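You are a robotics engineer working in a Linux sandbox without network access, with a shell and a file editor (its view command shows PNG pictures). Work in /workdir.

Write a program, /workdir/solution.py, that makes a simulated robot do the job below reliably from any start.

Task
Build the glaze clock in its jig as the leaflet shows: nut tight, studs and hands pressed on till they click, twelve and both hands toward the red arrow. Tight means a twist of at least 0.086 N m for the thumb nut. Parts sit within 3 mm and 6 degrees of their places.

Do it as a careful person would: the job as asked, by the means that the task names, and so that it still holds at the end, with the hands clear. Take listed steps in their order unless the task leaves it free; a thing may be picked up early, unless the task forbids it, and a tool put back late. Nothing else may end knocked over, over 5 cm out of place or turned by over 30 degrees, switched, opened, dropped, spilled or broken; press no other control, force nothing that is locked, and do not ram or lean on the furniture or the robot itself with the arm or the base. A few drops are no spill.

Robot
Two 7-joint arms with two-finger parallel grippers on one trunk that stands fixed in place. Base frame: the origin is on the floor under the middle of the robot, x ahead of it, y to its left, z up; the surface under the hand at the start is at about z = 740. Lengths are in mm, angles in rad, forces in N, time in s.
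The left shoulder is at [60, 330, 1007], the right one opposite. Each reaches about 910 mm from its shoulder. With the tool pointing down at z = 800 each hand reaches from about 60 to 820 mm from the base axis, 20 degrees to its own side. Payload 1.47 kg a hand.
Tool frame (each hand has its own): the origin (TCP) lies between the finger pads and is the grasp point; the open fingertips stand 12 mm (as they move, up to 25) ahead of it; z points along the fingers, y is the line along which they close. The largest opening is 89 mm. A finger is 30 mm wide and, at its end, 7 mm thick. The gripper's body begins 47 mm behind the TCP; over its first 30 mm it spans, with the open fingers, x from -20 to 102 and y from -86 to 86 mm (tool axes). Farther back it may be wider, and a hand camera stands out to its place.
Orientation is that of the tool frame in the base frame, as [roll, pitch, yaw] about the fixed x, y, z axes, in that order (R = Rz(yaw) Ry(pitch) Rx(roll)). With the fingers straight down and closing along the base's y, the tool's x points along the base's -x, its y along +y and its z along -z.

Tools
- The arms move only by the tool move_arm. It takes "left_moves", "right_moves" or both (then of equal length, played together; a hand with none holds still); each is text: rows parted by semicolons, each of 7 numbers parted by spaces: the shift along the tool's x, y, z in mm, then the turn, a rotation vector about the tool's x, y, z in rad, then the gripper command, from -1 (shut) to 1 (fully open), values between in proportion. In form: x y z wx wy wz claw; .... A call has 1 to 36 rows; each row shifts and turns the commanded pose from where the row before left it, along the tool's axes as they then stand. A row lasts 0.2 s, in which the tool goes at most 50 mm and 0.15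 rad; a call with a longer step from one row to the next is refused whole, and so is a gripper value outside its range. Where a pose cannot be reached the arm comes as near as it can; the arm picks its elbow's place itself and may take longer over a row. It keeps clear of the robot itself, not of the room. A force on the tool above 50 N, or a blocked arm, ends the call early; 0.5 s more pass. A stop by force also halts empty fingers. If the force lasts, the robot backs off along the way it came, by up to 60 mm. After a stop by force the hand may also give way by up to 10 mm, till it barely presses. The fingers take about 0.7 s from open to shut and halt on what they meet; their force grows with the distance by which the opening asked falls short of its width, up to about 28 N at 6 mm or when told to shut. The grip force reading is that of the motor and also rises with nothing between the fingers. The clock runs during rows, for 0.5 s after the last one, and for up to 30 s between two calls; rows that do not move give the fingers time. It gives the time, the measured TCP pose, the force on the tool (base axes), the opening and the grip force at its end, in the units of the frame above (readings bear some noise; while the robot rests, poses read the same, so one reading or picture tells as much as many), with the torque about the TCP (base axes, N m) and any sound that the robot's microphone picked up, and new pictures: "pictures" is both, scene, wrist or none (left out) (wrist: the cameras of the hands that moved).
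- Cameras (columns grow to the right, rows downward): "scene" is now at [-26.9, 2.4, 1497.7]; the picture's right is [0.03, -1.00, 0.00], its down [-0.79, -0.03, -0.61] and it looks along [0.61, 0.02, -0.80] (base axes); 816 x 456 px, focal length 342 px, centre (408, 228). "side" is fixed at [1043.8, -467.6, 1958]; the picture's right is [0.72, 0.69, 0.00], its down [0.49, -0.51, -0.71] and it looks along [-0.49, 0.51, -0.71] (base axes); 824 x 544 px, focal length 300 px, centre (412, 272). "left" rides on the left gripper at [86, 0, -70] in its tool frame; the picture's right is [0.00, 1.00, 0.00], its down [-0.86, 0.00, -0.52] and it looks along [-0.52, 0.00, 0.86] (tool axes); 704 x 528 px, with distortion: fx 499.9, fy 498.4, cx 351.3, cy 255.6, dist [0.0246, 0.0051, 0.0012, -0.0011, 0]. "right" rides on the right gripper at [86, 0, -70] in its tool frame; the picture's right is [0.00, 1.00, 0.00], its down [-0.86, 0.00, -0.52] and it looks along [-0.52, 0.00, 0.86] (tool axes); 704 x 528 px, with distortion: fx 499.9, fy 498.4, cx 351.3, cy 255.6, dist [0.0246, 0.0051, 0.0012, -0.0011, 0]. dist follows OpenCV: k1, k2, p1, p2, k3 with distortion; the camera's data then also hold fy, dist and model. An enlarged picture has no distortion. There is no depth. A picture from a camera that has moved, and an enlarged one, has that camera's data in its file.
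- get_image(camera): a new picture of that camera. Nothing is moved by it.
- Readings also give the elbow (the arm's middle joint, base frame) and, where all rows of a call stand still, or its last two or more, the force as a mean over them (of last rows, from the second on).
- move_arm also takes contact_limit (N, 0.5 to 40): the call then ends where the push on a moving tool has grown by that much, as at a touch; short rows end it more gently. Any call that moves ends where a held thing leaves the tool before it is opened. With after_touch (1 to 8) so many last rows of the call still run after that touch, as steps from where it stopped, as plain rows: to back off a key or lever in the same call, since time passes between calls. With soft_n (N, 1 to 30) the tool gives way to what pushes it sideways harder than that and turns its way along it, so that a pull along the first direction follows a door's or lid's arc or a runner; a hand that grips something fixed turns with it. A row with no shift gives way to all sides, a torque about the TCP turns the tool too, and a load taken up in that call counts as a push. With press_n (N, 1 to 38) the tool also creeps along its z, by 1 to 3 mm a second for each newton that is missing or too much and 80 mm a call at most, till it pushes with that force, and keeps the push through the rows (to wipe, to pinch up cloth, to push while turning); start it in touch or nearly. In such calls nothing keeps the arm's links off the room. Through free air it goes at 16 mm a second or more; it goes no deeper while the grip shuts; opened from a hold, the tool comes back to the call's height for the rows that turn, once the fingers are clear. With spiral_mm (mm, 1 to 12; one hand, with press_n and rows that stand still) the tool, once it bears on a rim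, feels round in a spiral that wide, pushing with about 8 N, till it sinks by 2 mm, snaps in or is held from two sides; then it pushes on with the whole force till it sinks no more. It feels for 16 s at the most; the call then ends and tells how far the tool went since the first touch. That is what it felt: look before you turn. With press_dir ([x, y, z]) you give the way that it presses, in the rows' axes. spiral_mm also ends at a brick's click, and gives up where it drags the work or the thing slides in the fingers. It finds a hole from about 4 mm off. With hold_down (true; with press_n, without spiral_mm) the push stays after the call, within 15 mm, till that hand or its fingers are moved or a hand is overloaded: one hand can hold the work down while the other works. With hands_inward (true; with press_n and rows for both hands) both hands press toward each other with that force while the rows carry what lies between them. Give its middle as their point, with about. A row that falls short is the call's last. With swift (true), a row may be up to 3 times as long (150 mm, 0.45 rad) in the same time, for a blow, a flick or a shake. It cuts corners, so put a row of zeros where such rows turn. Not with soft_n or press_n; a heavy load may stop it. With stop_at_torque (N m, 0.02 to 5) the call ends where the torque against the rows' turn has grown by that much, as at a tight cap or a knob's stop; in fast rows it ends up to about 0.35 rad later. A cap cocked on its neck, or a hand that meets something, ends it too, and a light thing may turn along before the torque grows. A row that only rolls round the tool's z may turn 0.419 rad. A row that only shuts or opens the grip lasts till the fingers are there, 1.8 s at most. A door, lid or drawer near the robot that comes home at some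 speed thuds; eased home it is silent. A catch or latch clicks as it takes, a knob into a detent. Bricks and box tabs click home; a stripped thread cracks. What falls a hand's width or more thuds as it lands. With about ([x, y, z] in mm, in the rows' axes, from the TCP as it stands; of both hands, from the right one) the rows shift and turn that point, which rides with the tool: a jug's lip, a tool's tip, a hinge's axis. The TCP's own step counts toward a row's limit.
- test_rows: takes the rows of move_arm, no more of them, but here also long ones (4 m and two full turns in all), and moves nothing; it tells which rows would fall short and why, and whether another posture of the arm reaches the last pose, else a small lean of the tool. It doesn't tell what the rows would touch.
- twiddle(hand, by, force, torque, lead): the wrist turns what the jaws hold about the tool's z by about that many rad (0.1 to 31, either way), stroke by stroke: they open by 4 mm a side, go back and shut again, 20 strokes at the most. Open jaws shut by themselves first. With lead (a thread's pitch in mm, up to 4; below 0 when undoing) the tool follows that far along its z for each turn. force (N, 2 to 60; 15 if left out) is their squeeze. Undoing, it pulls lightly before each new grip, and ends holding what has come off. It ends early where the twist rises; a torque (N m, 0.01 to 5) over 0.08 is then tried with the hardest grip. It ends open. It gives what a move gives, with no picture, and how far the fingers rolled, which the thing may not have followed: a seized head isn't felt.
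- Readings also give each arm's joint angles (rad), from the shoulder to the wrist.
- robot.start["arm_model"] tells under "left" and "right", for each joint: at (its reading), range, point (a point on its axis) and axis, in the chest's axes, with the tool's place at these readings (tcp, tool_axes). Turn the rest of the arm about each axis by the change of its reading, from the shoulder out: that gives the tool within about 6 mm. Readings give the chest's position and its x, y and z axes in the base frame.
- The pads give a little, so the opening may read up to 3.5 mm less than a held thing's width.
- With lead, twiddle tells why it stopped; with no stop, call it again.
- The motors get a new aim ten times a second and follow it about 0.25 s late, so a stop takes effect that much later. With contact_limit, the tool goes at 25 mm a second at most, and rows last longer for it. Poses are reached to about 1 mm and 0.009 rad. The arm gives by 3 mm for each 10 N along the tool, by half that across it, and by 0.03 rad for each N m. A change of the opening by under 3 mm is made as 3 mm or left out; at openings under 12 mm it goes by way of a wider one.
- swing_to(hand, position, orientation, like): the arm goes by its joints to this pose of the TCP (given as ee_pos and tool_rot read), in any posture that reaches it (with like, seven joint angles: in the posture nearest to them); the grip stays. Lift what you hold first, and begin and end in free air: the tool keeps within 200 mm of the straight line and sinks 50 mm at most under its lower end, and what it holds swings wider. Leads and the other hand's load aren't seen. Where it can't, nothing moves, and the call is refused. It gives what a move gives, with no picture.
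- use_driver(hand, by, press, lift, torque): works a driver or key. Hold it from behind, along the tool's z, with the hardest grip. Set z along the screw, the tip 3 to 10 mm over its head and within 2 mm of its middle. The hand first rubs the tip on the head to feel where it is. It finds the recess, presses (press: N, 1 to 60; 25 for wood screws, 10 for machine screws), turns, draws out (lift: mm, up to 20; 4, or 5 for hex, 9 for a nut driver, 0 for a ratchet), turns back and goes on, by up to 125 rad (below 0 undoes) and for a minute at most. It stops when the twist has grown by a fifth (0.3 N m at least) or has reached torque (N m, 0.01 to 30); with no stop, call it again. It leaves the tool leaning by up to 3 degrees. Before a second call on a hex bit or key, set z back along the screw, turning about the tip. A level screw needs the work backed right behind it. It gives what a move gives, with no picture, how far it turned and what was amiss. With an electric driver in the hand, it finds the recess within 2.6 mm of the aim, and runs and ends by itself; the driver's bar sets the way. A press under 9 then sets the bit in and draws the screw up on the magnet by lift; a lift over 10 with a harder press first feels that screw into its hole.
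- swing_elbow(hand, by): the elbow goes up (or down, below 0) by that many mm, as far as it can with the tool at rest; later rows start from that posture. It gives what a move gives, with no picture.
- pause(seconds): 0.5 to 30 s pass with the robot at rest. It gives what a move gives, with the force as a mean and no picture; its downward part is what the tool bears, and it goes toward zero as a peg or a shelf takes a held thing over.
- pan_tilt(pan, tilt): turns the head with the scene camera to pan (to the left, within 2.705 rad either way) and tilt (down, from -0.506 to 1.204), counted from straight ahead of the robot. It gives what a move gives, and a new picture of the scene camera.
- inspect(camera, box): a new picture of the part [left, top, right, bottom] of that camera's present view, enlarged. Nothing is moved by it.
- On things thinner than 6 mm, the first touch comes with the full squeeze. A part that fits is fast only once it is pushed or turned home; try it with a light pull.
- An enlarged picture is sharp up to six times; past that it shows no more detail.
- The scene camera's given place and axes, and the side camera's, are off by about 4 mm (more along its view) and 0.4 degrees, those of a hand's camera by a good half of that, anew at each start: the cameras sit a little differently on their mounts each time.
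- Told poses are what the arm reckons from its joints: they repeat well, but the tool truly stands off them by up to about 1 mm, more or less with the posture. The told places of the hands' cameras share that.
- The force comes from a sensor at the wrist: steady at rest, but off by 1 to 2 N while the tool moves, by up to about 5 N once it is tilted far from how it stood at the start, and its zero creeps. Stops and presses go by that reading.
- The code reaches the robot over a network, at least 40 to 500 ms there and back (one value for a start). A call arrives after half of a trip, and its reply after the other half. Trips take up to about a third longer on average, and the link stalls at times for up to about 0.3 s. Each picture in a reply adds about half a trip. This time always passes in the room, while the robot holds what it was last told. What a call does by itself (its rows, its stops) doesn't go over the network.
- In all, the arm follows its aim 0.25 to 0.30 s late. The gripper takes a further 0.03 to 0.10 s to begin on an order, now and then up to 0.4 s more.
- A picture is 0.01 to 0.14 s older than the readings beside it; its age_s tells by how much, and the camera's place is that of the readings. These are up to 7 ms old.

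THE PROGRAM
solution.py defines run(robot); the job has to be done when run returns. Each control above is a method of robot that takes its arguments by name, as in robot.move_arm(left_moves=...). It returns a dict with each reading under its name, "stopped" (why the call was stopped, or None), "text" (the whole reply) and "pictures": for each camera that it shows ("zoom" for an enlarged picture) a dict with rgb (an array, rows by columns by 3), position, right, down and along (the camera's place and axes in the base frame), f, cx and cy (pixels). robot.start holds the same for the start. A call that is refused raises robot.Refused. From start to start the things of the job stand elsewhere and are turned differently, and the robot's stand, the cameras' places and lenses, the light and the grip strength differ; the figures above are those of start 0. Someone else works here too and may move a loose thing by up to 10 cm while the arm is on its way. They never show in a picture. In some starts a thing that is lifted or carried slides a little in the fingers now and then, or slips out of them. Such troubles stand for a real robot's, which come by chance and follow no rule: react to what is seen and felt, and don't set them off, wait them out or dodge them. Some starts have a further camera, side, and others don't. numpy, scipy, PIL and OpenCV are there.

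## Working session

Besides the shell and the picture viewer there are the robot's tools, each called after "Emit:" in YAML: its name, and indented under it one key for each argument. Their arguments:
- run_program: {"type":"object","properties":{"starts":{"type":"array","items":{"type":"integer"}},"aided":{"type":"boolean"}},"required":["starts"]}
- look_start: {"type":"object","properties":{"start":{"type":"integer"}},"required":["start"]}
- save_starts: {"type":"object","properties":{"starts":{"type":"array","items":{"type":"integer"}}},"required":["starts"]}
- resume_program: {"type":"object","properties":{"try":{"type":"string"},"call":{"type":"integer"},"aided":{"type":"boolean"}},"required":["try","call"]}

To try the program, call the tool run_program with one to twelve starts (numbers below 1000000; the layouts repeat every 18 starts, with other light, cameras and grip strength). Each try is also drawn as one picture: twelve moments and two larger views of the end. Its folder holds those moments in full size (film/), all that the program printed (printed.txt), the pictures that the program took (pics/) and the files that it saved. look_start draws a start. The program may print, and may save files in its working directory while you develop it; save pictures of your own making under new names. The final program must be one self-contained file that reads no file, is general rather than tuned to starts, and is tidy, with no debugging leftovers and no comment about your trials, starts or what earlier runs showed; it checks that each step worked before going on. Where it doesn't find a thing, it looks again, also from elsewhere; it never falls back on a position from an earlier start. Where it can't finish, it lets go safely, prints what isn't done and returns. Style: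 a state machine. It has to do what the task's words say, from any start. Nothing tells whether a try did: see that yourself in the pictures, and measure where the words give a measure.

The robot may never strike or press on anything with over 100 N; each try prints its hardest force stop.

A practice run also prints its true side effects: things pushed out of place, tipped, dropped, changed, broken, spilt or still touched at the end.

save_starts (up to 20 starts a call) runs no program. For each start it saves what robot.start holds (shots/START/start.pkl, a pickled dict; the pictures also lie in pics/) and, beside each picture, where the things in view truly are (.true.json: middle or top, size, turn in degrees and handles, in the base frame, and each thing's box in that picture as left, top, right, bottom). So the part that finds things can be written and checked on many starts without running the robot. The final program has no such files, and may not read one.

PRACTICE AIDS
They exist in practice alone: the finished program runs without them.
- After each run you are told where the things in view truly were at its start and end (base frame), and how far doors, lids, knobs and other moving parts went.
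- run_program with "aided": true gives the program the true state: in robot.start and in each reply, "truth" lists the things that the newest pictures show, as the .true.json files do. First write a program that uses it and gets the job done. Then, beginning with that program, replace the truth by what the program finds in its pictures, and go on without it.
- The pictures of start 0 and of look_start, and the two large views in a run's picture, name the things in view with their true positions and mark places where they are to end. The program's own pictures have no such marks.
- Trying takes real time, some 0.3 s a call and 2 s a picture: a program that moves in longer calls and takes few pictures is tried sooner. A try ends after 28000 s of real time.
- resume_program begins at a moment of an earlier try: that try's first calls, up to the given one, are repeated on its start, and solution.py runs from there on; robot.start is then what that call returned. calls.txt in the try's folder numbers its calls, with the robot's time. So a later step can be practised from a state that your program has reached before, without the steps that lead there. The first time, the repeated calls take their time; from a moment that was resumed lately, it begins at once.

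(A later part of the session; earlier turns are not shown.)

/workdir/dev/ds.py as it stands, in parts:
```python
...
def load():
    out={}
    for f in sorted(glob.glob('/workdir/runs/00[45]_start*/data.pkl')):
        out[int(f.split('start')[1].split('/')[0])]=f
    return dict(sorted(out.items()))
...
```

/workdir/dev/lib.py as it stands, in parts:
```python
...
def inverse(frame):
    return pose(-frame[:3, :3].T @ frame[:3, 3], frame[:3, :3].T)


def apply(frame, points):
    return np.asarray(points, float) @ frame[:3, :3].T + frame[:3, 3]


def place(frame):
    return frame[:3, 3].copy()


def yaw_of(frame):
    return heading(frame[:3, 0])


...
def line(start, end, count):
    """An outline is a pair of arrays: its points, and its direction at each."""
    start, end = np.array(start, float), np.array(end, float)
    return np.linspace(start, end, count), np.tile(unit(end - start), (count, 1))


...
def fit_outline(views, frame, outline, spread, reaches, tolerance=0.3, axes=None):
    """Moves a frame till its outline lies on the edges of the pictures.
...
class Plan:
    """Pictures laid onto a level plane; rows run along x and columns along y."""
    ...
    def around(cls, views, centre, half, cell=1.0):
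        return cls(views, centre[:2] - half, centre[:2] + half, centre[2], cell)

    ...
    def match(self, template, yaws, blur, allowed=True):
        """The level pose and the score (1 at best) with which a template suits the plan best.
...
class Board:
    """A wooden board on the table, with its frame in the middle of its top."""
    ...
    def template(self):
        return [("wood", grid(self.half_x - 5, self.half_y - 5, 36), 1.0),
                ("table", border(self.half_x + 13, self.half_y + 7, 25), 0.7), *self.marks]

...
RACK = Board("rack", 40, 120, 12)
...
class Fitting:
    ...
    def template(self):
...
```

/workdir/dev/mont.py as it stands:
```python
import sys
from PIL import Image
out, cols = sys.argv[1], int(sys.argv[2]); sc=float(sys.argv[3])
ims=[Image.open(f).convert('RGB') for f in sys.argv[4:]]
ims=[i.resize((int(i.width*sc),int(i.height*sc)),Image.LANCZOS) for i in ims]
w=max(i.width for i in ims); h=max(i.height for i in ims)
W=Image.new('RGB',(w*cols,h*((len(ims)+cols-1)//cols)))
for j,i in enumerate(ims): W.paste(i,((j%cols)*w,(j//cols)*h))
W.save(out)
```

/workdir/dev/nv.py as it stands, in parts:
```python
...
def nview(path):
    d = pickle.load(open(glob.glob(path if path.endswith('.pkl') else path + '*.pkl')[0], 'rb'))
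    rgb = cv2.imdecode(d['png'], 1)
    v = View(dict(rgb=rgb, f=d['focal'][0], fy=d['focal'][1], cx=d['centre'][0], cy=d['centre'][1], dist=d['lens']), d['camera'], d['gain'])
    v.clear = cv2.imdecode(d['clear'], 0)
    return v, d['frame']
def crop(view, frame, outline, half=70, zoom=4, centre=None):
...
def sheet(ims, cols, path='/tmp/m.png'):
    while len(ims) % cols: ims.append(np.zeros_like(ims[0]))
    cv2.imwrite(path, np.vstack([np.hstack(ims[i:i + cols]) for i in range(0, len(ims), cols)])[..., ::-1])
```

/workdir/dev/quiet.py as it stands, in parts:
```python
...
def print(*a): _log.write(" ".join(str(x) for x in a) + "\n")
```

View /workdir/start0/pics/000_scene.png

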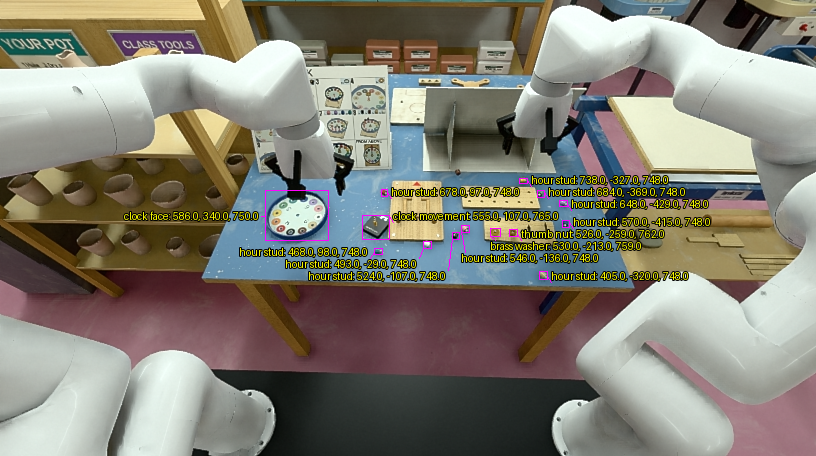

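```bash
cd /workdir && sed -n 141,290p runs/008_start19/log.txt | cut -c1-200 | sed 's/stopped in row.*/STOP/'; python /tmp/t.py | tail -8
```

```text
      held change [-1.   -0.86  3.97] [-0.043 -0.009 -0.007]
   121.6 l move1  p[645.1, 19.4, 837.7] w6.4 F[-0.2, 0.2, -3.7] q3=0.422 
   124.2 l move13 {'contact_limit': 3} p[644.7, 18.5, 815.6] w6.4 F[-0.3, -0.1, -4.0] q3=0.41 STOP
      seat miss [ 0.16 -0.41 14.59]
   125.7 l move3 {'press_n': 6} p[644.7, 19.2, 806.7] w6.4 F[-1.0, -0.2, -3.8] q3=0.405 
      seat miss [-0.03  0.34  5.69]
   143.3 l move3 {'press_n': 6, 'spiral_mm': 3} p[645.1, 17.4, 800.3] w6.4 F[2.5, 1.4, 0.7] q3=0.372 the left tool went since the first touch: [0.2, -1.5, -0.3]
      seat miss [-3.41 -0.44 -0.29]
   145.3 l move1  p[645.0, 17.2, 800.4] w22.0 F[-0.3, 0.1, -0.2] q3=0.372 
   146.4 l move1  p[644.2, 15.8, 844.7] w22.0 F[-0.5, 0.0, -0.2] q3=0.389 
   148.7 l move4  p[632.3, 112.4, 878.4] w88.7 F[-0.8, 0.3, 0.0] q3=0.457 
n015_seated_face share 0.90/239 at [663.8  99.3 774.2]
== NEXT_PART face
== LOCATE washer
   152.6 l move11  p[300.9, 421.0, 959.6] w88.7 F[-0.4, 0.1, -0.1] q3=0.133 
   155.6 r move10  p[540.5, -88.4, 836.6] w88.7 F[-0.4, -0.7, 0.3] q3=0.415 
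n016_located_washer at [574.5 -73.2 758. ]
      saw red stud [590.4 -39.5 748. ] axis [ 0.36  0.93 -0.03] merit 0.79 score 1.47
      saw teal stud [499.9  -4.3 748. ] axis [-0.89  0.45 -0.03] merit 0.83 score 1.74
      saw blue stud [525.4 -94.7 751.1] axis [-0.81 -0.47 -0.35] merit 0.69 score 1.46
== PUT_ON_FITTING washer
      grip cost 0.5 -> 0.5 room 5.2 left slide 0.0 width 24.0 gap 10.0 lean 0.00 roll 0.00
   159.2 r move10  p[299.6, -419.5, 960.4] w88.7 F[0.1, -0.5, -0.2] q3=0.093 
   162.8 l move14  p[574.6, -72.6, 810.0] w62.1 F[-0.2, 0.0, 0.0] q3=0.579 
n017_take_washer share 0.92/59 at [574.5 -72.7 758. ]
      moved by [-0.02  0.5   0.  ]
   164.3 l move1  p[574.5, -72.5, 809.8] w33.9 F[-0.4, 0.1, -0.1] q3=0.578 
   166.0 l move1  p[573.7, -72.2, 800.4] w33.9 F[-0.5, 0.4, 0.0] q3=0.576 
   168.1 l move7 {'contact_limit': 5.0} p[573.6, -73.0, 780.5] w33.9 F[-0.6, 0.2, 0.0] q3=0.586 
   169.1 l move1  p[573.8, -73.1, 781.4] w24.1 F[-0.4, 0.2, 0.0] q3=0.586 
   172.6 l move14  p[664.4, 99.2, 836.6] w24.1 F[-0.5, 0.1, -0.3] q3=0.55 
n018_held_washer share 0.98/48 at [664.   99.5 813.2]
      held change [-0.42 -0.11  0.65] [ 0.     0.001 -0.   ]
      face shift [-0.36 -0.15  0.63] share 0.97/189
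   173.8 l move1  p[663.2, 98.7, 829.7] w24.1 F[-0.5, -0.2, -0.3] q3=0.546 
   176.2 l move11 {'contact_limit': 3} p[663.6, 99.0, 807.8] w24.1 F[-0.1, 0.9, -0.6] q3=0.529 STOP
      seat miss [-0.16  0.2   9.64]
   177.5 l move3 {'press_n': 6} p[664.2, 98.9, 807.9] w24.1 F[-2.2, 2.5, 5.3] q3=0.527 
      seat miss [ 0.48 -0.09  9.74]
   188.5 l move3 {'press_n': 6, 'spiral_mm': 3} p[665.8, 100.3, 799.3] w24.1 F[-0.9, 0.5, 0.8] q3=0.508 the left tool went since the first touch: [2.1, 1.6, 0.1] | STOP
      seat miss [2.18 0.94 1.15]
   189.6 l move1  p[665.8, 100.2, 799.3] w33.6 F[-0.4, 0.0, -0.1] q3=0.508 
   191.4 l move1  p[666.0, 101.1, 843.3] w33.6 F[-0.6, 0.0, -0.1] q3=0.522 
== CHECK_PART washer
   193.1 l move1  p[666.0, 100.5, 854.4] w49.6 F[-0.2, 0.1, -0.1] q3=0.525 
      face shift [1.86 1.95 0.04] share 0.92/217
n019_check_washer share 0.93/60 at [665.1 100.8 772.6]
      sits [-0.25 -0.27 -2.25] -0.000
== NEXT_PART washer
== LOCATE nut
   197.0 l move11  p[300.9, 420.1, 959.5] w49.6 F[-0.4, 0.0, -0.2] q3=0.173 
   200.3 r move9  p[537.2, -133.9, 837.4] w88.7 F[-0.6, -0.5, 0.1] q3=0.433 
n020_located_nut at [ 572.6 -118.9  758. ]
      saw red stud [590.3 -39.5 748. ] axis [ 0.36  0.93 -0.03] merit 0.95 score 1.81
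      saw blue stud [523.5 -96.  748. ] axis [-0.84 -0.53 -0.03] merit 0.76 score 1.07
== PUT_ON_FITTING nut
      grip cost 0.5 -> 0.5 room 8.0 left slide 0.0 width 19.2 gap 10.0 lean 0.00 roll 0.00
   204.4 r move9  p[299.2, -419.4, 959.0] w88.7 F[0.2, 0.1, -0.5] q3=0.112 
   208.9 l move15  p[573.0, -118.5, 815.3] w56.8 F[-0.4, 0.0, -0.2] q3=0.646 
n021_take_nut share 0.85/67 at [ 572.6 -118.8  758. ]
      moved by [0.06 0.11 0.  ]
   210.2 l move1  p[573.1, -118.5, 815.4] w28.7 F[-0.5, 0.0, -0.1] q3=0.646 
   211.1 l move1  p[573.0, -119.0, 805.2] w28.7 F[-0.3, 0.1, 0.2] q3=0.639 
   213.2 l move7 {'contact_limit': 5.0} p[573.3, -119.1, 784.7] w28.7 F[-0.3, 0.0, 0.0] q3=0.625 
   214.2 l move1  p[573.4, -119.2, 784.7] w20.0 F[-0.3, 0.0, -0.1] q3=0.625 
   217.8 l move14  p[663.0, 99.1, 839.4] w20.0 F[-0.4, -0.3, -0.5] q3=0.593 
n022_held_nut share 0.79/57 at [663.1  99.6 813.4]
      held change [-0.15 -0.6  -0.53] [ 0.    -0.008  0.   ]
      face shift [ 2.06  2.53 -0.23] share 0.95/183
   218.9 l move1  p[665.7, 101.0, 831.0] w20.0 F[-0.4, 0.1, -0.2] q3=0.611 
   221.4 l move10 {'contact_limit': 3} p[665.0, 100.5, 808.3] w20.0 F[-0.4, 0.1, 0.5] q3=0.593 STOP
      seat miss [-0.35 -0.56  5.77]
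   222.7 l move3 {'press_n': 4} p[665.1, 100.5, 808.3] w20.0 F[-1.9, -0.2, 4.5] q3=0.593 
   224.2 l move1  p[665.0, 100.5, 808.3] w29.6 F[-0.6, 0.3, 0.0] q3=0.592 
   225.8 l move1  p[665.3, 100.8, 849.5] w29.6 F[-0.4, 0.3, -0.2] q3=0.607 
== TIGHTEN_NUT nut
   227.6 l move1  p[665.7, 101.2, 843.9] w29.6 F[-0.4, 0.2, -0.1] q3=0.606 
   230.6 l move12 {'contact_limit': 5.0} p[666.1, 100.8, 809.4] w29.6 F[-0.3, 0.2, -0.2] q3=0.581 
   292.3 l twid {'by': 25, 'force': 15, 'torque': 0.13, 'lead': 1.0} p[665.2, 100.8, 808.0] w29.6 F[-0.5, 0.1, -0.2] q3=0.703 fingers rolled: 18.85 | strokes: 7
   362.2 l twid {'by': 25, 'force': 15, 'torque': 0.13, 'lead': 1.0} p[664.7, 101.6, 807.8] w29.9 F[-0.6, 0.3, -0.3] q3=0.654 fingers rolled: 18.85 | strokes: 7
   382.1 l twid {'by': 25, 'force': 15, 'torque': 0.13, 'lead': 1.0} p[664.6, 101.3, 807.8] w28.7 F[-0.6, 0.3, -0.2] q3=0.195 fingers rolled: 0.367 | strokes: 2 | stopped: the twist at the wrist rose 
   383.7 l move1  p[664.0, 101.7, 851.4] w28.7 F[-0.8, 0.2, -0.4] q3=0.204 
== CHECK_PART nut
   385.4 l move1  p[664.7, 101.1, 862.3] w49.6 F[-0.7, 0.2, -0.2] q3=0.204 
      face shift [-0.68 -0.88 -0.03] share 0.91/223
n023_check_nut share 0.59/68 at [664.8 100.6 775.6]
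      sits [-0.12 -0.21 -0.92] -0.000
== NEXT_PART nut
== LOCATE red stud
   389.4 l move11  p[299.4, 419.1, 961.6] w49.6 F[-0.6, 0.3, -0.3] q3=-0.094 
   391.1 l move1  p[299.5, 419.0, 961.7] w49.6 F[-0.6, 0.4, -0.3] q3=-0.094 
   391.9 l move1  p[299.4, 419.1, 959.4] w49.6 F[-0.6, 0.4, -0.2] q3=-0.105 
   395.6 r move11  p[557.7, -59.3, 828.3] w88.7 F[-0.5, -0.4, 0.0] q3=0.429 
   397.3 r move1  p[557.6, -58.0, 828.6] w88.7 F[-0.5, -0.6, 0.4] q3=0.428 
   398.2 r move1  p[556.4, -58.0, 827.5] w88.7 F[-0.5, -0.7, 0.4] q3=0.449 
      saw red stud [590.5 -39.3 748. ] axis [ 0.36  0.93 -0.03] merit 0.92 score 1.50
      saw blue stud [525.9 -94.3 748. ] axis [-0.86 -0.51 -0.03] merit 0.63 score 1.63
n024_located_red_stud at [590.5 -39.3 748. ]
== TAKE_STUD red stud
      grip cost 0.8 -> 6.9 room 1.3 right slide 0.0 width 15.9 gap 9 lean 0.00 roll 0.68
      grip cost 1.5 -> 4.7 room 2.3 right slide 0.0 width 17.9 gap 9 lean 0.00 roll 0.95
      grip cost 1.8 -> 1.8 room 6.3 right slide 0.0 width 17.9 gap 9 lean 0.00 roll 0.94
   402.5 r move11  p[592.8, -23.6, 796.5] w54.8 F[-0.2, -0.4, 0.5] q3=0.614 
n025_take_red_stud share 0.97/64 at [590.7 -39.2 748. ]
      moved by [0.16 0.18 0.  ]
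   404.0 r move1  p[592.9, -23.9, 796.4] w26.7 F[0.0, -0.5, 0.3] q3=0.613 
   404.9 r move1  p[592.8, -23.7, 786.7] w26.7 F[-0.2, -0.7, 0.2] q3=0.602 
   406.9 r move7 {'contact_limit': 5.0} p[593.1, -23.7, 765.7] w26.7 F[-0.1, -0.3, 0.4] q3=0.583 
   408.0 r move1  p[593.4, -23.8, 765.9] w15.7 F[0.0, -0.2, 0.1] q3=0.586 
   412.3 r move18  p[497.3, -249.1, 788.0] w15.7 F[-0.4, -0.4, 0.2] q3=0.775 
   414.6 r move8 {'contact_limit': 3} p[497.3, -249.1, 766.7] w15.7 F[-0.2, -0.5, 0.6] q3=0.716 
   415.7 r move1  p[497.2, -249.1, 766.7] w24.1 F[-0.1, -0.4, 0.4] q3=0.717 
   416.6 r move1  p[497.3, -249.8, 812.1] w24.1 F[-0.3, -0.6, 0.2] q3=0.831 
== NEXT_PART red stud
== LOCATE red stud
   420.5 r move16  p[461.9, -271.0, 826.9] w88.7 F[-0.6, -0.4, 0.3] q3=0.782 
      saw red stud [ 500.8 -265.3  748. ] axis [-0.26  0.97 -0.03] merit 0.83 score 1.37
      saw pink stud [ 417.2 -157.9  748. ] axis [ 1.    0.   -0.03] merit 0.94 score 1.50
      saw black stud [ 423.9 -214.9  745.7] axis [0.39 0.55 0.74] merit 0.76 score 1.31
n026_located_red_stud at [ 500.8 -265.3  748. ]
== TAKE_STUD red stud
      grip cost -6.0 -> -6.0 room 7.3 right slide 3.6 width 6.8 gap 5 lean 0.00 roll -1.42
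   424.8 r move14  p[505.1, -279.6, 796.9] w40.0 F[-0.1, -0.4, 0.6] q3=0.737 
n027_take_red_stud share 0.96/73 at [ 501.2 -265.   748. ]
      moved by [0.4 0.3 0. ]
   426.3 r move1  p[505.0, -279.6, 797.1] w11.9 F[-0.1, -0.6, 0.3] q3=0.737 
   427.4 r move1  p[505.7, -283.1, 786.4] w11.9 F[-0.2, -0.3, 0.5] q3=0.709 
   429.4 r move7 {'contact_limit': 5.0} p[505.9, -283.3, 767.6] w11.9 F[0.1, -0.6, 0.3] q3=0.686 
   430.5 r move2 {'contact_limit': 5.0} p[505.5, -279.6, 767.7] w11.9 F[0.0, -0.3, 0.2] q3=0.686 
   431.6 r move1  p[505.5, -279.6, 767.6] w6.7 F[0.1, -0.3, 0.1] q3=0.686 
== HAND_OVER red stud
   435.5 r move16  p[635.5, -60.3, 824.5] w6.7 F[0.2, -0.8, -0.5] q3=0.942 
   438.6 l move12  p[630.2, 40.7, 899.4] w43.5 F[-1.1, 0.1, 1.3] q3=0.112 
   439.9 l move3  p[630.7, 5.3, 863.6] w43.5 F[-1.5, 0.1, 0.7] q3=0.143 
n028_offered_red_stud share 1.00/56 at [634.9 -35.  822.3]
      offer change [-0.64  0.18  0.38] [-0.051  0.015  0.   ]
   441.0 l move1  p[630.7, -3.5, 851.8] w27.5 F[-1.0, -0.5, 1.3] q3=0.173 
   442.9 l move6 {'contact_limit': 5.0} p[629.9, -13.7, 840.8] w27.5 F[-1.4, 0.4, 0.8] q3=0.182 
   444.2 l move1  p[629.9, -13.6, 840.9] w15.7 F[-1.5, 0.5, 1.0] q3=0.182 
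   445.2 r move1  p[635.0, -60.2, 824.3] w15.9 F[-0.1, -1.0, 0.3] q3=0.956 
   446.3 l move2  p[630.2, 5.1, 857.3] w15.7 F[-1.7, 0.7, 0.8] q3=0.171 
   447.4 r move2  p[635.2, -94.3, 860.0] w15.9 F[-0.3, -0.9, 0.2] q3=1.002 
== PUT_IN_STUD red stud
   451.9 r move15  p[300.2, -419.3, 959.6] w15.9 F[0.2, -0.5, 0.4] q3=2.412 
   454.4 l move8  p[721.3, 105.5, 820.9] w15.1 F[-0.6, 0.2, -0.5] q3=-0.255 
n029_held_red_stud share 1.00/33 at [727.5 106.2 792.6]
      held change [ 1.21 -0.27  0.35] [ 0.     0.029 -0.   ]
      face shift [-0.65 -0.96 -0.02] share 0.98/97
   455.6 l move1  p[720.4, 105.7, 812.0] w15.1 F[-0.3, 0.1, -0.4] q3=-0.248 
   457.4 l move4 {'contact_limit': 3} p[720.6, 105.4, 804.2] w15.1 F[-0.8, 0.1, 0.4] q3=-0.246 STOP
 [  0.27   0.33   0.38]
 [  0.49   0.56   0.58]] -0.5298953
40 120 0.4936708860759494 [ 665.01 -252.84  752.  ]
42 120 0.5 [ 663.01 -252.85  752.  ]
42 118 0.5063291139240507 [ 663.02 -250.85  752.  ]
42 122 0.5061728395061729 [ 663.01 -254.85  752.  ]
44 120 0.49382716049382713 [ 666.57 -252.83  752.  ]
43 119 0.625 [ 665.58 -251.84  752.  ]
```

```bash
cd /workdir && cat > /tmp/t2.py <<'E'
import sys; sys.path.insert(0,'/workdir/dev')
from nv import *
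import json
np.set_printoptions(precision=2, suppress=True)
vs=[nview(f'/workdir/runs/{r}/n002') for r in ('008_start18','008_start19','008_start20')]
for hx,hy in ((43,119),(43,121),(43,122),(43,123),(43.5,123),(44,123),(43,124),(43,125),(42.5,123),(45,123)):
    b=Board('r',hx,hy,12); print(hx,hy,[round(fit_outline([v],fr,b.outline,[4,4,0,0,0,.03],[6,3,2,1,.6],0.5).share,2) for v,fr in vs])
lo=[];
for s in range(18):
    t=json.load(open(glob.glob(f'/workdir/shots/{s}/pics/*scene.true.json')[0]))
    th=t['things'] if isinstance(t,dict) and 'things' in t else t
    if s==0: print(str(th)[:600])
E
python /tmp/t2.py; sed -n 291,325p runs/008_start19/log.txt | cut -c1-170 | sed 's/stopped in row.*/STOP/' | head -14; grep -h "press_n" runs/008_start19/log.txt runs/008_start20/log.txt | cut -c1-130 | tail -22
```

```text
43 119 [0.66, 0.66, 0.41]
43 121 [0.38, 0.57, 0.41]
43 122 [0.73, 0.33, 0.42]
43 123 [0.74, 0.4, 0.41]
43.5 123 [0.57, 0.54, 0.52]
44 123 [0.48, 0.46, 0.6]
43 124 [0.7, 0.61, 0.59]
43 125 [0.71, 0.43, 0.66]
42.5 123 [0.56, 0.66, 0.42]
45 123 [0.45, 0.49, 0.46]
[{'name': 'clock movement', 'centre': [555.0, 107.0, 765.0], 'size': [56.0, 74.0, 50.0], 'yaw': -121.0, 'tilt': 0, 'foot_top_z': [740.0, 790.0], 'box': [362, 215, 389, 239]}, {'name': 'clock face', 'centre': [586.0, 340.0, 750.0], 'size': [172.0, 172.0, 20.0], 'yaw': 55.0, 'tilt': 0, 'foot_top_z': [740.0, 760.0], 'box': [265, 190, 328, 240]}, {'name': 'brass washer', 'centre': [530.0, -213.0, 759.0], 'size': [24.0, 24.0, 2.0], 'yaw': -95.0, 'tilt': 0, 'foot_top_z': [758.0, 760.0], 'box': [490, 228, 500, 236]}, {'name': 'thumb nut', 'centre': [526.0, -259.0, 762.0], 'size': [19.0, 19.0, 8.0], '
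      seat miss [0.36 0.16 1.16]
== PRESS_HOME red stud
   458.6 l move3 {'press_n': 10} p[721.1, 105.2, 803.9] w15.1 F[-5.4, 2.1, 10.2] q3=-0.246 
      seat miss [ 1.01 -0.09  0.89]
   459.9 l move3 {'press_n': 16} p[721.3, 105.2, 804.2] w15.1 F[-8.7, 3.3, 15.5] q3=-0.246 
      seat miss [ 1.21 -0.11  1.19]
   461.2 l move3 {'press_n': 22} p[722.1, 105.3, 801.4] w15.7 F[-10.6, 4.3, 19.0] q3=-0.246 heard: snap
      seat miss [ 2.13 -0.07 -1.59]
   463.1 l move1  p[721.9, 105.2, 801.4] w22.3 F[-0.7, 0.2, -0.3] q3=-0.244 
   464.2 l move1  p[721.4, 105.3, 832.7] w22.3 F[-1.2, 0.3, 0.1] q3=-0.244 
== CHECK_PART red stud
   465.7 l move1  p[721.2, 105.5, 842.3] w50.5 F[-0.7, 0.0, -0.2] q3=-0.243 
      face shift [-0.01  0.01 -0.17] share 0.95/130
n030_check_red_stud share 0.80/56 at [725.6 105.8 774.5]
   603.2 l move3 {'press_n': 22} p[696.7, 54.6, 801.3] w15.7 F[-8.6, 4.4, 19.6] q3=-1.616 heard: snap
   672.3 l move3 {'press_n': 10} p[670.4, 44.3, 803.9] w15.1 F[-4.0, 3.2, 10.1] q3=-1.693 
   673.6 l move3 {'press_n': 16} p[670.4, 44.2, 803.8] w15.1 F[-5.8, 3.7, 15.4] q3=-1.693 
   674.9 l move3 {'press_n': 22} p[670.0, 44.3, 802.9] w15.1 F[-9.3, 7.0, 20.4] q3=-1.693 heard: snap
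   732.6 l move3 {'press_n': 10} p[641.9, 50.1, 803.7] w15.7 F[-4.3, 3.8, 10.4] q3=-1.7 
   733.9 l move3 {'press_n': 16} p[642.0, 50.1, 803.5] w15.7 F[-6.8, 6.0, 16.5] q3=-1.7 
   735.2 l move3 {'press_n': 22} p[641.9, 50.6, 802.4] w15.7 F[-8.8, 7.7, 21.2] q3=-1.7 heard: snap
   804.2 l move3 {'press_n': 10} p[620.0, 68.7, 803.3] w15.1 F[-3.2, 3.5, 11.1] q3=-2.033 
   805.5 l move3 {'press_n': 16} p[620.0, 68.6, 803.1] w15.1 F[-5.1, 5.2, 15.9] q3=-2.033 
   806.8 l move3 {'press_n': 22} p[619.7, 68.5, 802.0] w15.1 F[-9.3, 7.4, 21.2] q3=-2.035 heard: snap
   875.6 l move3 {'press_n': 10} p[609.8, 95.2, 803.8] w15.1 F[-6.7, 4.1, 10.9] q3=-1.944 
   876.9 l move3 {'press_n': 16} p[609.9, 95.1, 803.7] w15.1 F[-8.7, 5.7, 15.8] q3=-1.944 
   878.2 l move3 {'press_n': 22} p[609.9, 95.4, 801.7] w15.7 F[-9.7, 6.9, 19.4] q3=-1.946 heard: snap
   129.8 r move3 {'press_n': 6} p[466.9, 50.5, 806.3] w23.4 F[-2.1, -2.3, 6.0] q3=0.674 
   132.1 r move3 {'press_n': 6, 'spiral_mm': 3} p[466.7, 49.8, 799.4] w23.4 F[-0.4, 0.2, 0.8] q3=0.663 the right tool went since t
   155.0 r move3 {'press_n': 4} p[465.8, 49.6, 807.1] w19.6 F[-0.8, -1.5, 5.0] q3=0.693 
   377.1 l move3 {'press_n': 10} p[521.5, 49.3, 804.1] w15.7 F[-2.4, 3.2, 11.0] q3=0.216 
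   378.3 l move3 {'press_n': 16} p[521.6, 49.6, 803.1] w15.7 F[-4.8, 5.3, 15.2] q3=0.216 heard: snap
   462.3 l move3 {'press_n': 10} p[513.9, 21.3, 803.5] w15.0 F[-4.1, 3.8, 11.3] q3=-0.286 
   463.5 l move3 {'press_n': 16} p[513.7, 21.4, 802.3] w15.7 F[-6.1, 5.0, 15.0] q3=-0.284 heard: snap
   526.9 l move3 {'press_n': 10} p[493.7, 1.6, 804.5] w15.0 F[-2.9, 2.5, 11.1] q3=-0.918 
   528.1 l move3 {'press_n': 16} p[493.4, 1.8, 803.3] w15.0 F[-3.7, 3.0, 14.8] q3=-0.916 heard: snap
```

```bash
cd /workdir && python dev/mont.py /tmp/m.png 3 0.7 runs/008_start18/n002_board.jpg runs/008_start19/n002_board.jpg runs/008_start20/n002_board.jpg; python - <<'E'
import json,glob
xs=[]
for s in range(18):
    t=json.load(open(glob.glob(f'/workdir/shots/{s}/pics/*scene.true.json')[0]))
    names=sorted({x['name'] for x in t})
    st=[x['centre'] for x in t if x['name']=='hour stud']
    if s==0: print(names)
    print(s,len(st),min(c[0] for c in st),max(c[0] for c in st),min(c[1] for c in st),max(c[1] for c in st),end=' | ')
E
```

```text
Traceback (most recent call last):
  File "<stdin>", line 5, in <module>
TypeError: string indices must be integers, not 'str'
```

View /tmp/m.png

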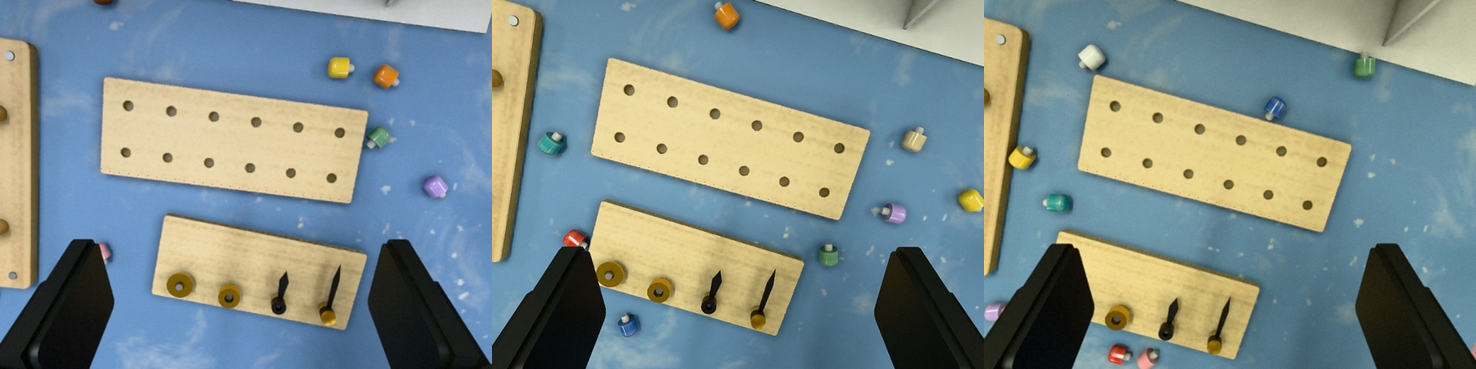

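```bash
cd /workdir && cat > /tmp/t2.py <<'E'
import sys; sys.path.insert(0,'/workdir/dev')
from nv import *
import json
np.set_printoptions(precision=2, suppress=True)
for r in ('008_start18','008_start19','008_start20'):
    v,fr=nview(f'/workdir/runs/{r}/n002'); v1,_=nview(f'/workdir/runs/{r}/n001')
    out=[]
    for o,free in ((line((44,-90,0),(44,90,0),40),0),(line((-44,-90,0),(-44,90,0),40),0),(line((-30,124,0),(30,124,0),30),1),(line((-30,-124,0),(30,-124,0),30),1)):
        sp=[0,0,0,0,0,.02]; sp[free]=8
        res=[]
        for vv in (v,v1):
            f=fit_outline([vv],fr,lambda e:o,sp,[9,5,2,1],0.5); res.append((o[0][0]+place(inverse(fr)@f.frame))[free] if f.share>.5 else np.nan)
        out.append(res)
    out=np.array(out); print(r,out.T.ravel(),'half',(out[0]-out[1])/2,(out[2]-out[3])/2, place(v.camera),place(v1.camera))
for s in range(18):
    t=json.load(open(glob.glob(f'/workdir/shots/{s}/pics/*scene.true.json')[0]))
    t=t['things'] if isinstance(t,dict) else t
    st=[x['centre'] for x in t if x['name']=='hour stud']
    if s==0: print(sorted({x['name'] for x in t}))
    print(s,len(st),min(c[0] for c in st),max(c[0] for c in st),min(c[1] for c in st),max(c[1] for c in st),end=' | ')
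E
python /tmp/t2.py
```

```text
008_start18 [  41.91  -39.63     nan -119.44   41.72     nan     nan     nan] half [40.77   nan] [nan nan] [ 699.17 -252.7  1050.97] [ 574.38 -281.36 1012.46]
008_start19 [ 39.62 -41.6  119.46    nan    nan -42.7     nan    nan] half [40.61   nan] [nan nan] [ 748.04 -144.86 1044.03] [ 621.3  -131.15 1005.52]
008_start20 [  39.65  -41.95     nan -119.45     nan  -42.95     nan     nan] half [40.8  nan] [nan nan] [ 561.02 -195.72 1047.87] [ 410.14 -160.55 1009.04]
['brass washer', 'clock face', 'clock movement', 'hour stud', 'thumb nut']
0 12 405.0 771.0 -429.0 98.0 | 1 12 512.0 814.0 -362.0 193.0 | 2 12 303.0 620.0 -371.0 50.0 | 3 12 350.0 722.0 -452.0 -3.0 | 4 12 445.0 818.0 -340.0 227.0 | 5 12 437.0 737.0 -454.0 40.0 | 6 12 246.0 624.0 -396.0 67.0 | 7 12 311.0 649.0 -364.0 143.0 | 8 12 447.0 811.0 -352.0 107.0 | 9 12 375.0 713.0 -383.0 155.0 | 10 12 430.0 718.0 -346.0 165.0 | 11 12 323.0 634.0 -396.0 90.0 | 12 12 447.0 806.0 -381.0 226.0 | 13 12 387.0 686.0 -356.0 104.0 | 14 12 404.0 773.0 -222.0 281.0 | 15 12 409.0 763.0 -397.0 142.0 | 16 12 361.0 674.0 -413.0 -61.0 | 17 12 291.0 642.0 -295.0 113.0 | 
```

```bash
cd /workdir && cat > /tmp/t2.py <<'E'
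import sys; sys.path.insert(0,'/workdir/dev')
from nv import *
v,fr=nview(f'/workdir/runs/008_start19/n002')
ims=[crop(v,fr,RACK.outline,40,4,apply(fr,(x,y,0))) for x in (40,-40) for y in (120,-120)]
sheet(ims,4)
E
python /tmp/t2.py
```

```text
(no output)
```

View /tmp/m.png

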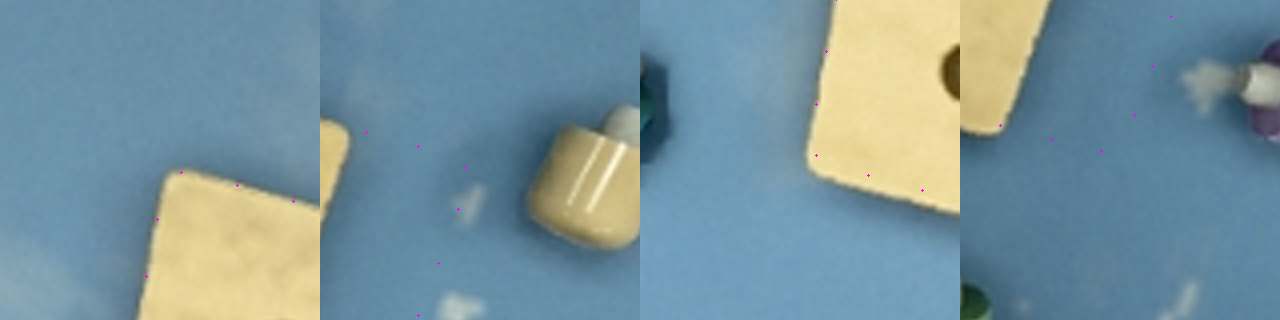

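```bash
cd /workdir && cat > /tmp/t2.py <<'E'
import sys; sys.path.insert(0,'/workdir/dev')
from nv import *
vs=[nview(f'/workdir/runs/{r}/n002') for r in ('008_start18','008_start19','008_start20')]
for hx,hy in ((40,110),(40.5,110),(40.5,111),(41,111),(41,112),(40.5,112),(41,110)):
    b=Board('r',hx,hy,12); o=[]
    for v,fr in vs:
        f,_=Plan.around([v],place(fr),160,2).match(b.template(),[yaw_of(fr)],3)
        o.append(round(fit_outline([v],f,b.outline,[6,6,0,0,0,.03],[6,3,1.5,.8],0.5).share,2))
    print(hx,hy,o)
E
python /tmp/t2.py
```

```text
40 110 [0.5, 0.5, 0.5]
40.5 110 [0.51, 0.51, 0.51]
40.5 111 [0.64, 0.63, 0.62]
41 111 [1.0, 1.0, 0.99]
41 112 [0.89, 0.87, 0.87]
40.5 112 [0.51, 0.49, 0.51]
41 110 [0.88, 0.86, 0.86]
```

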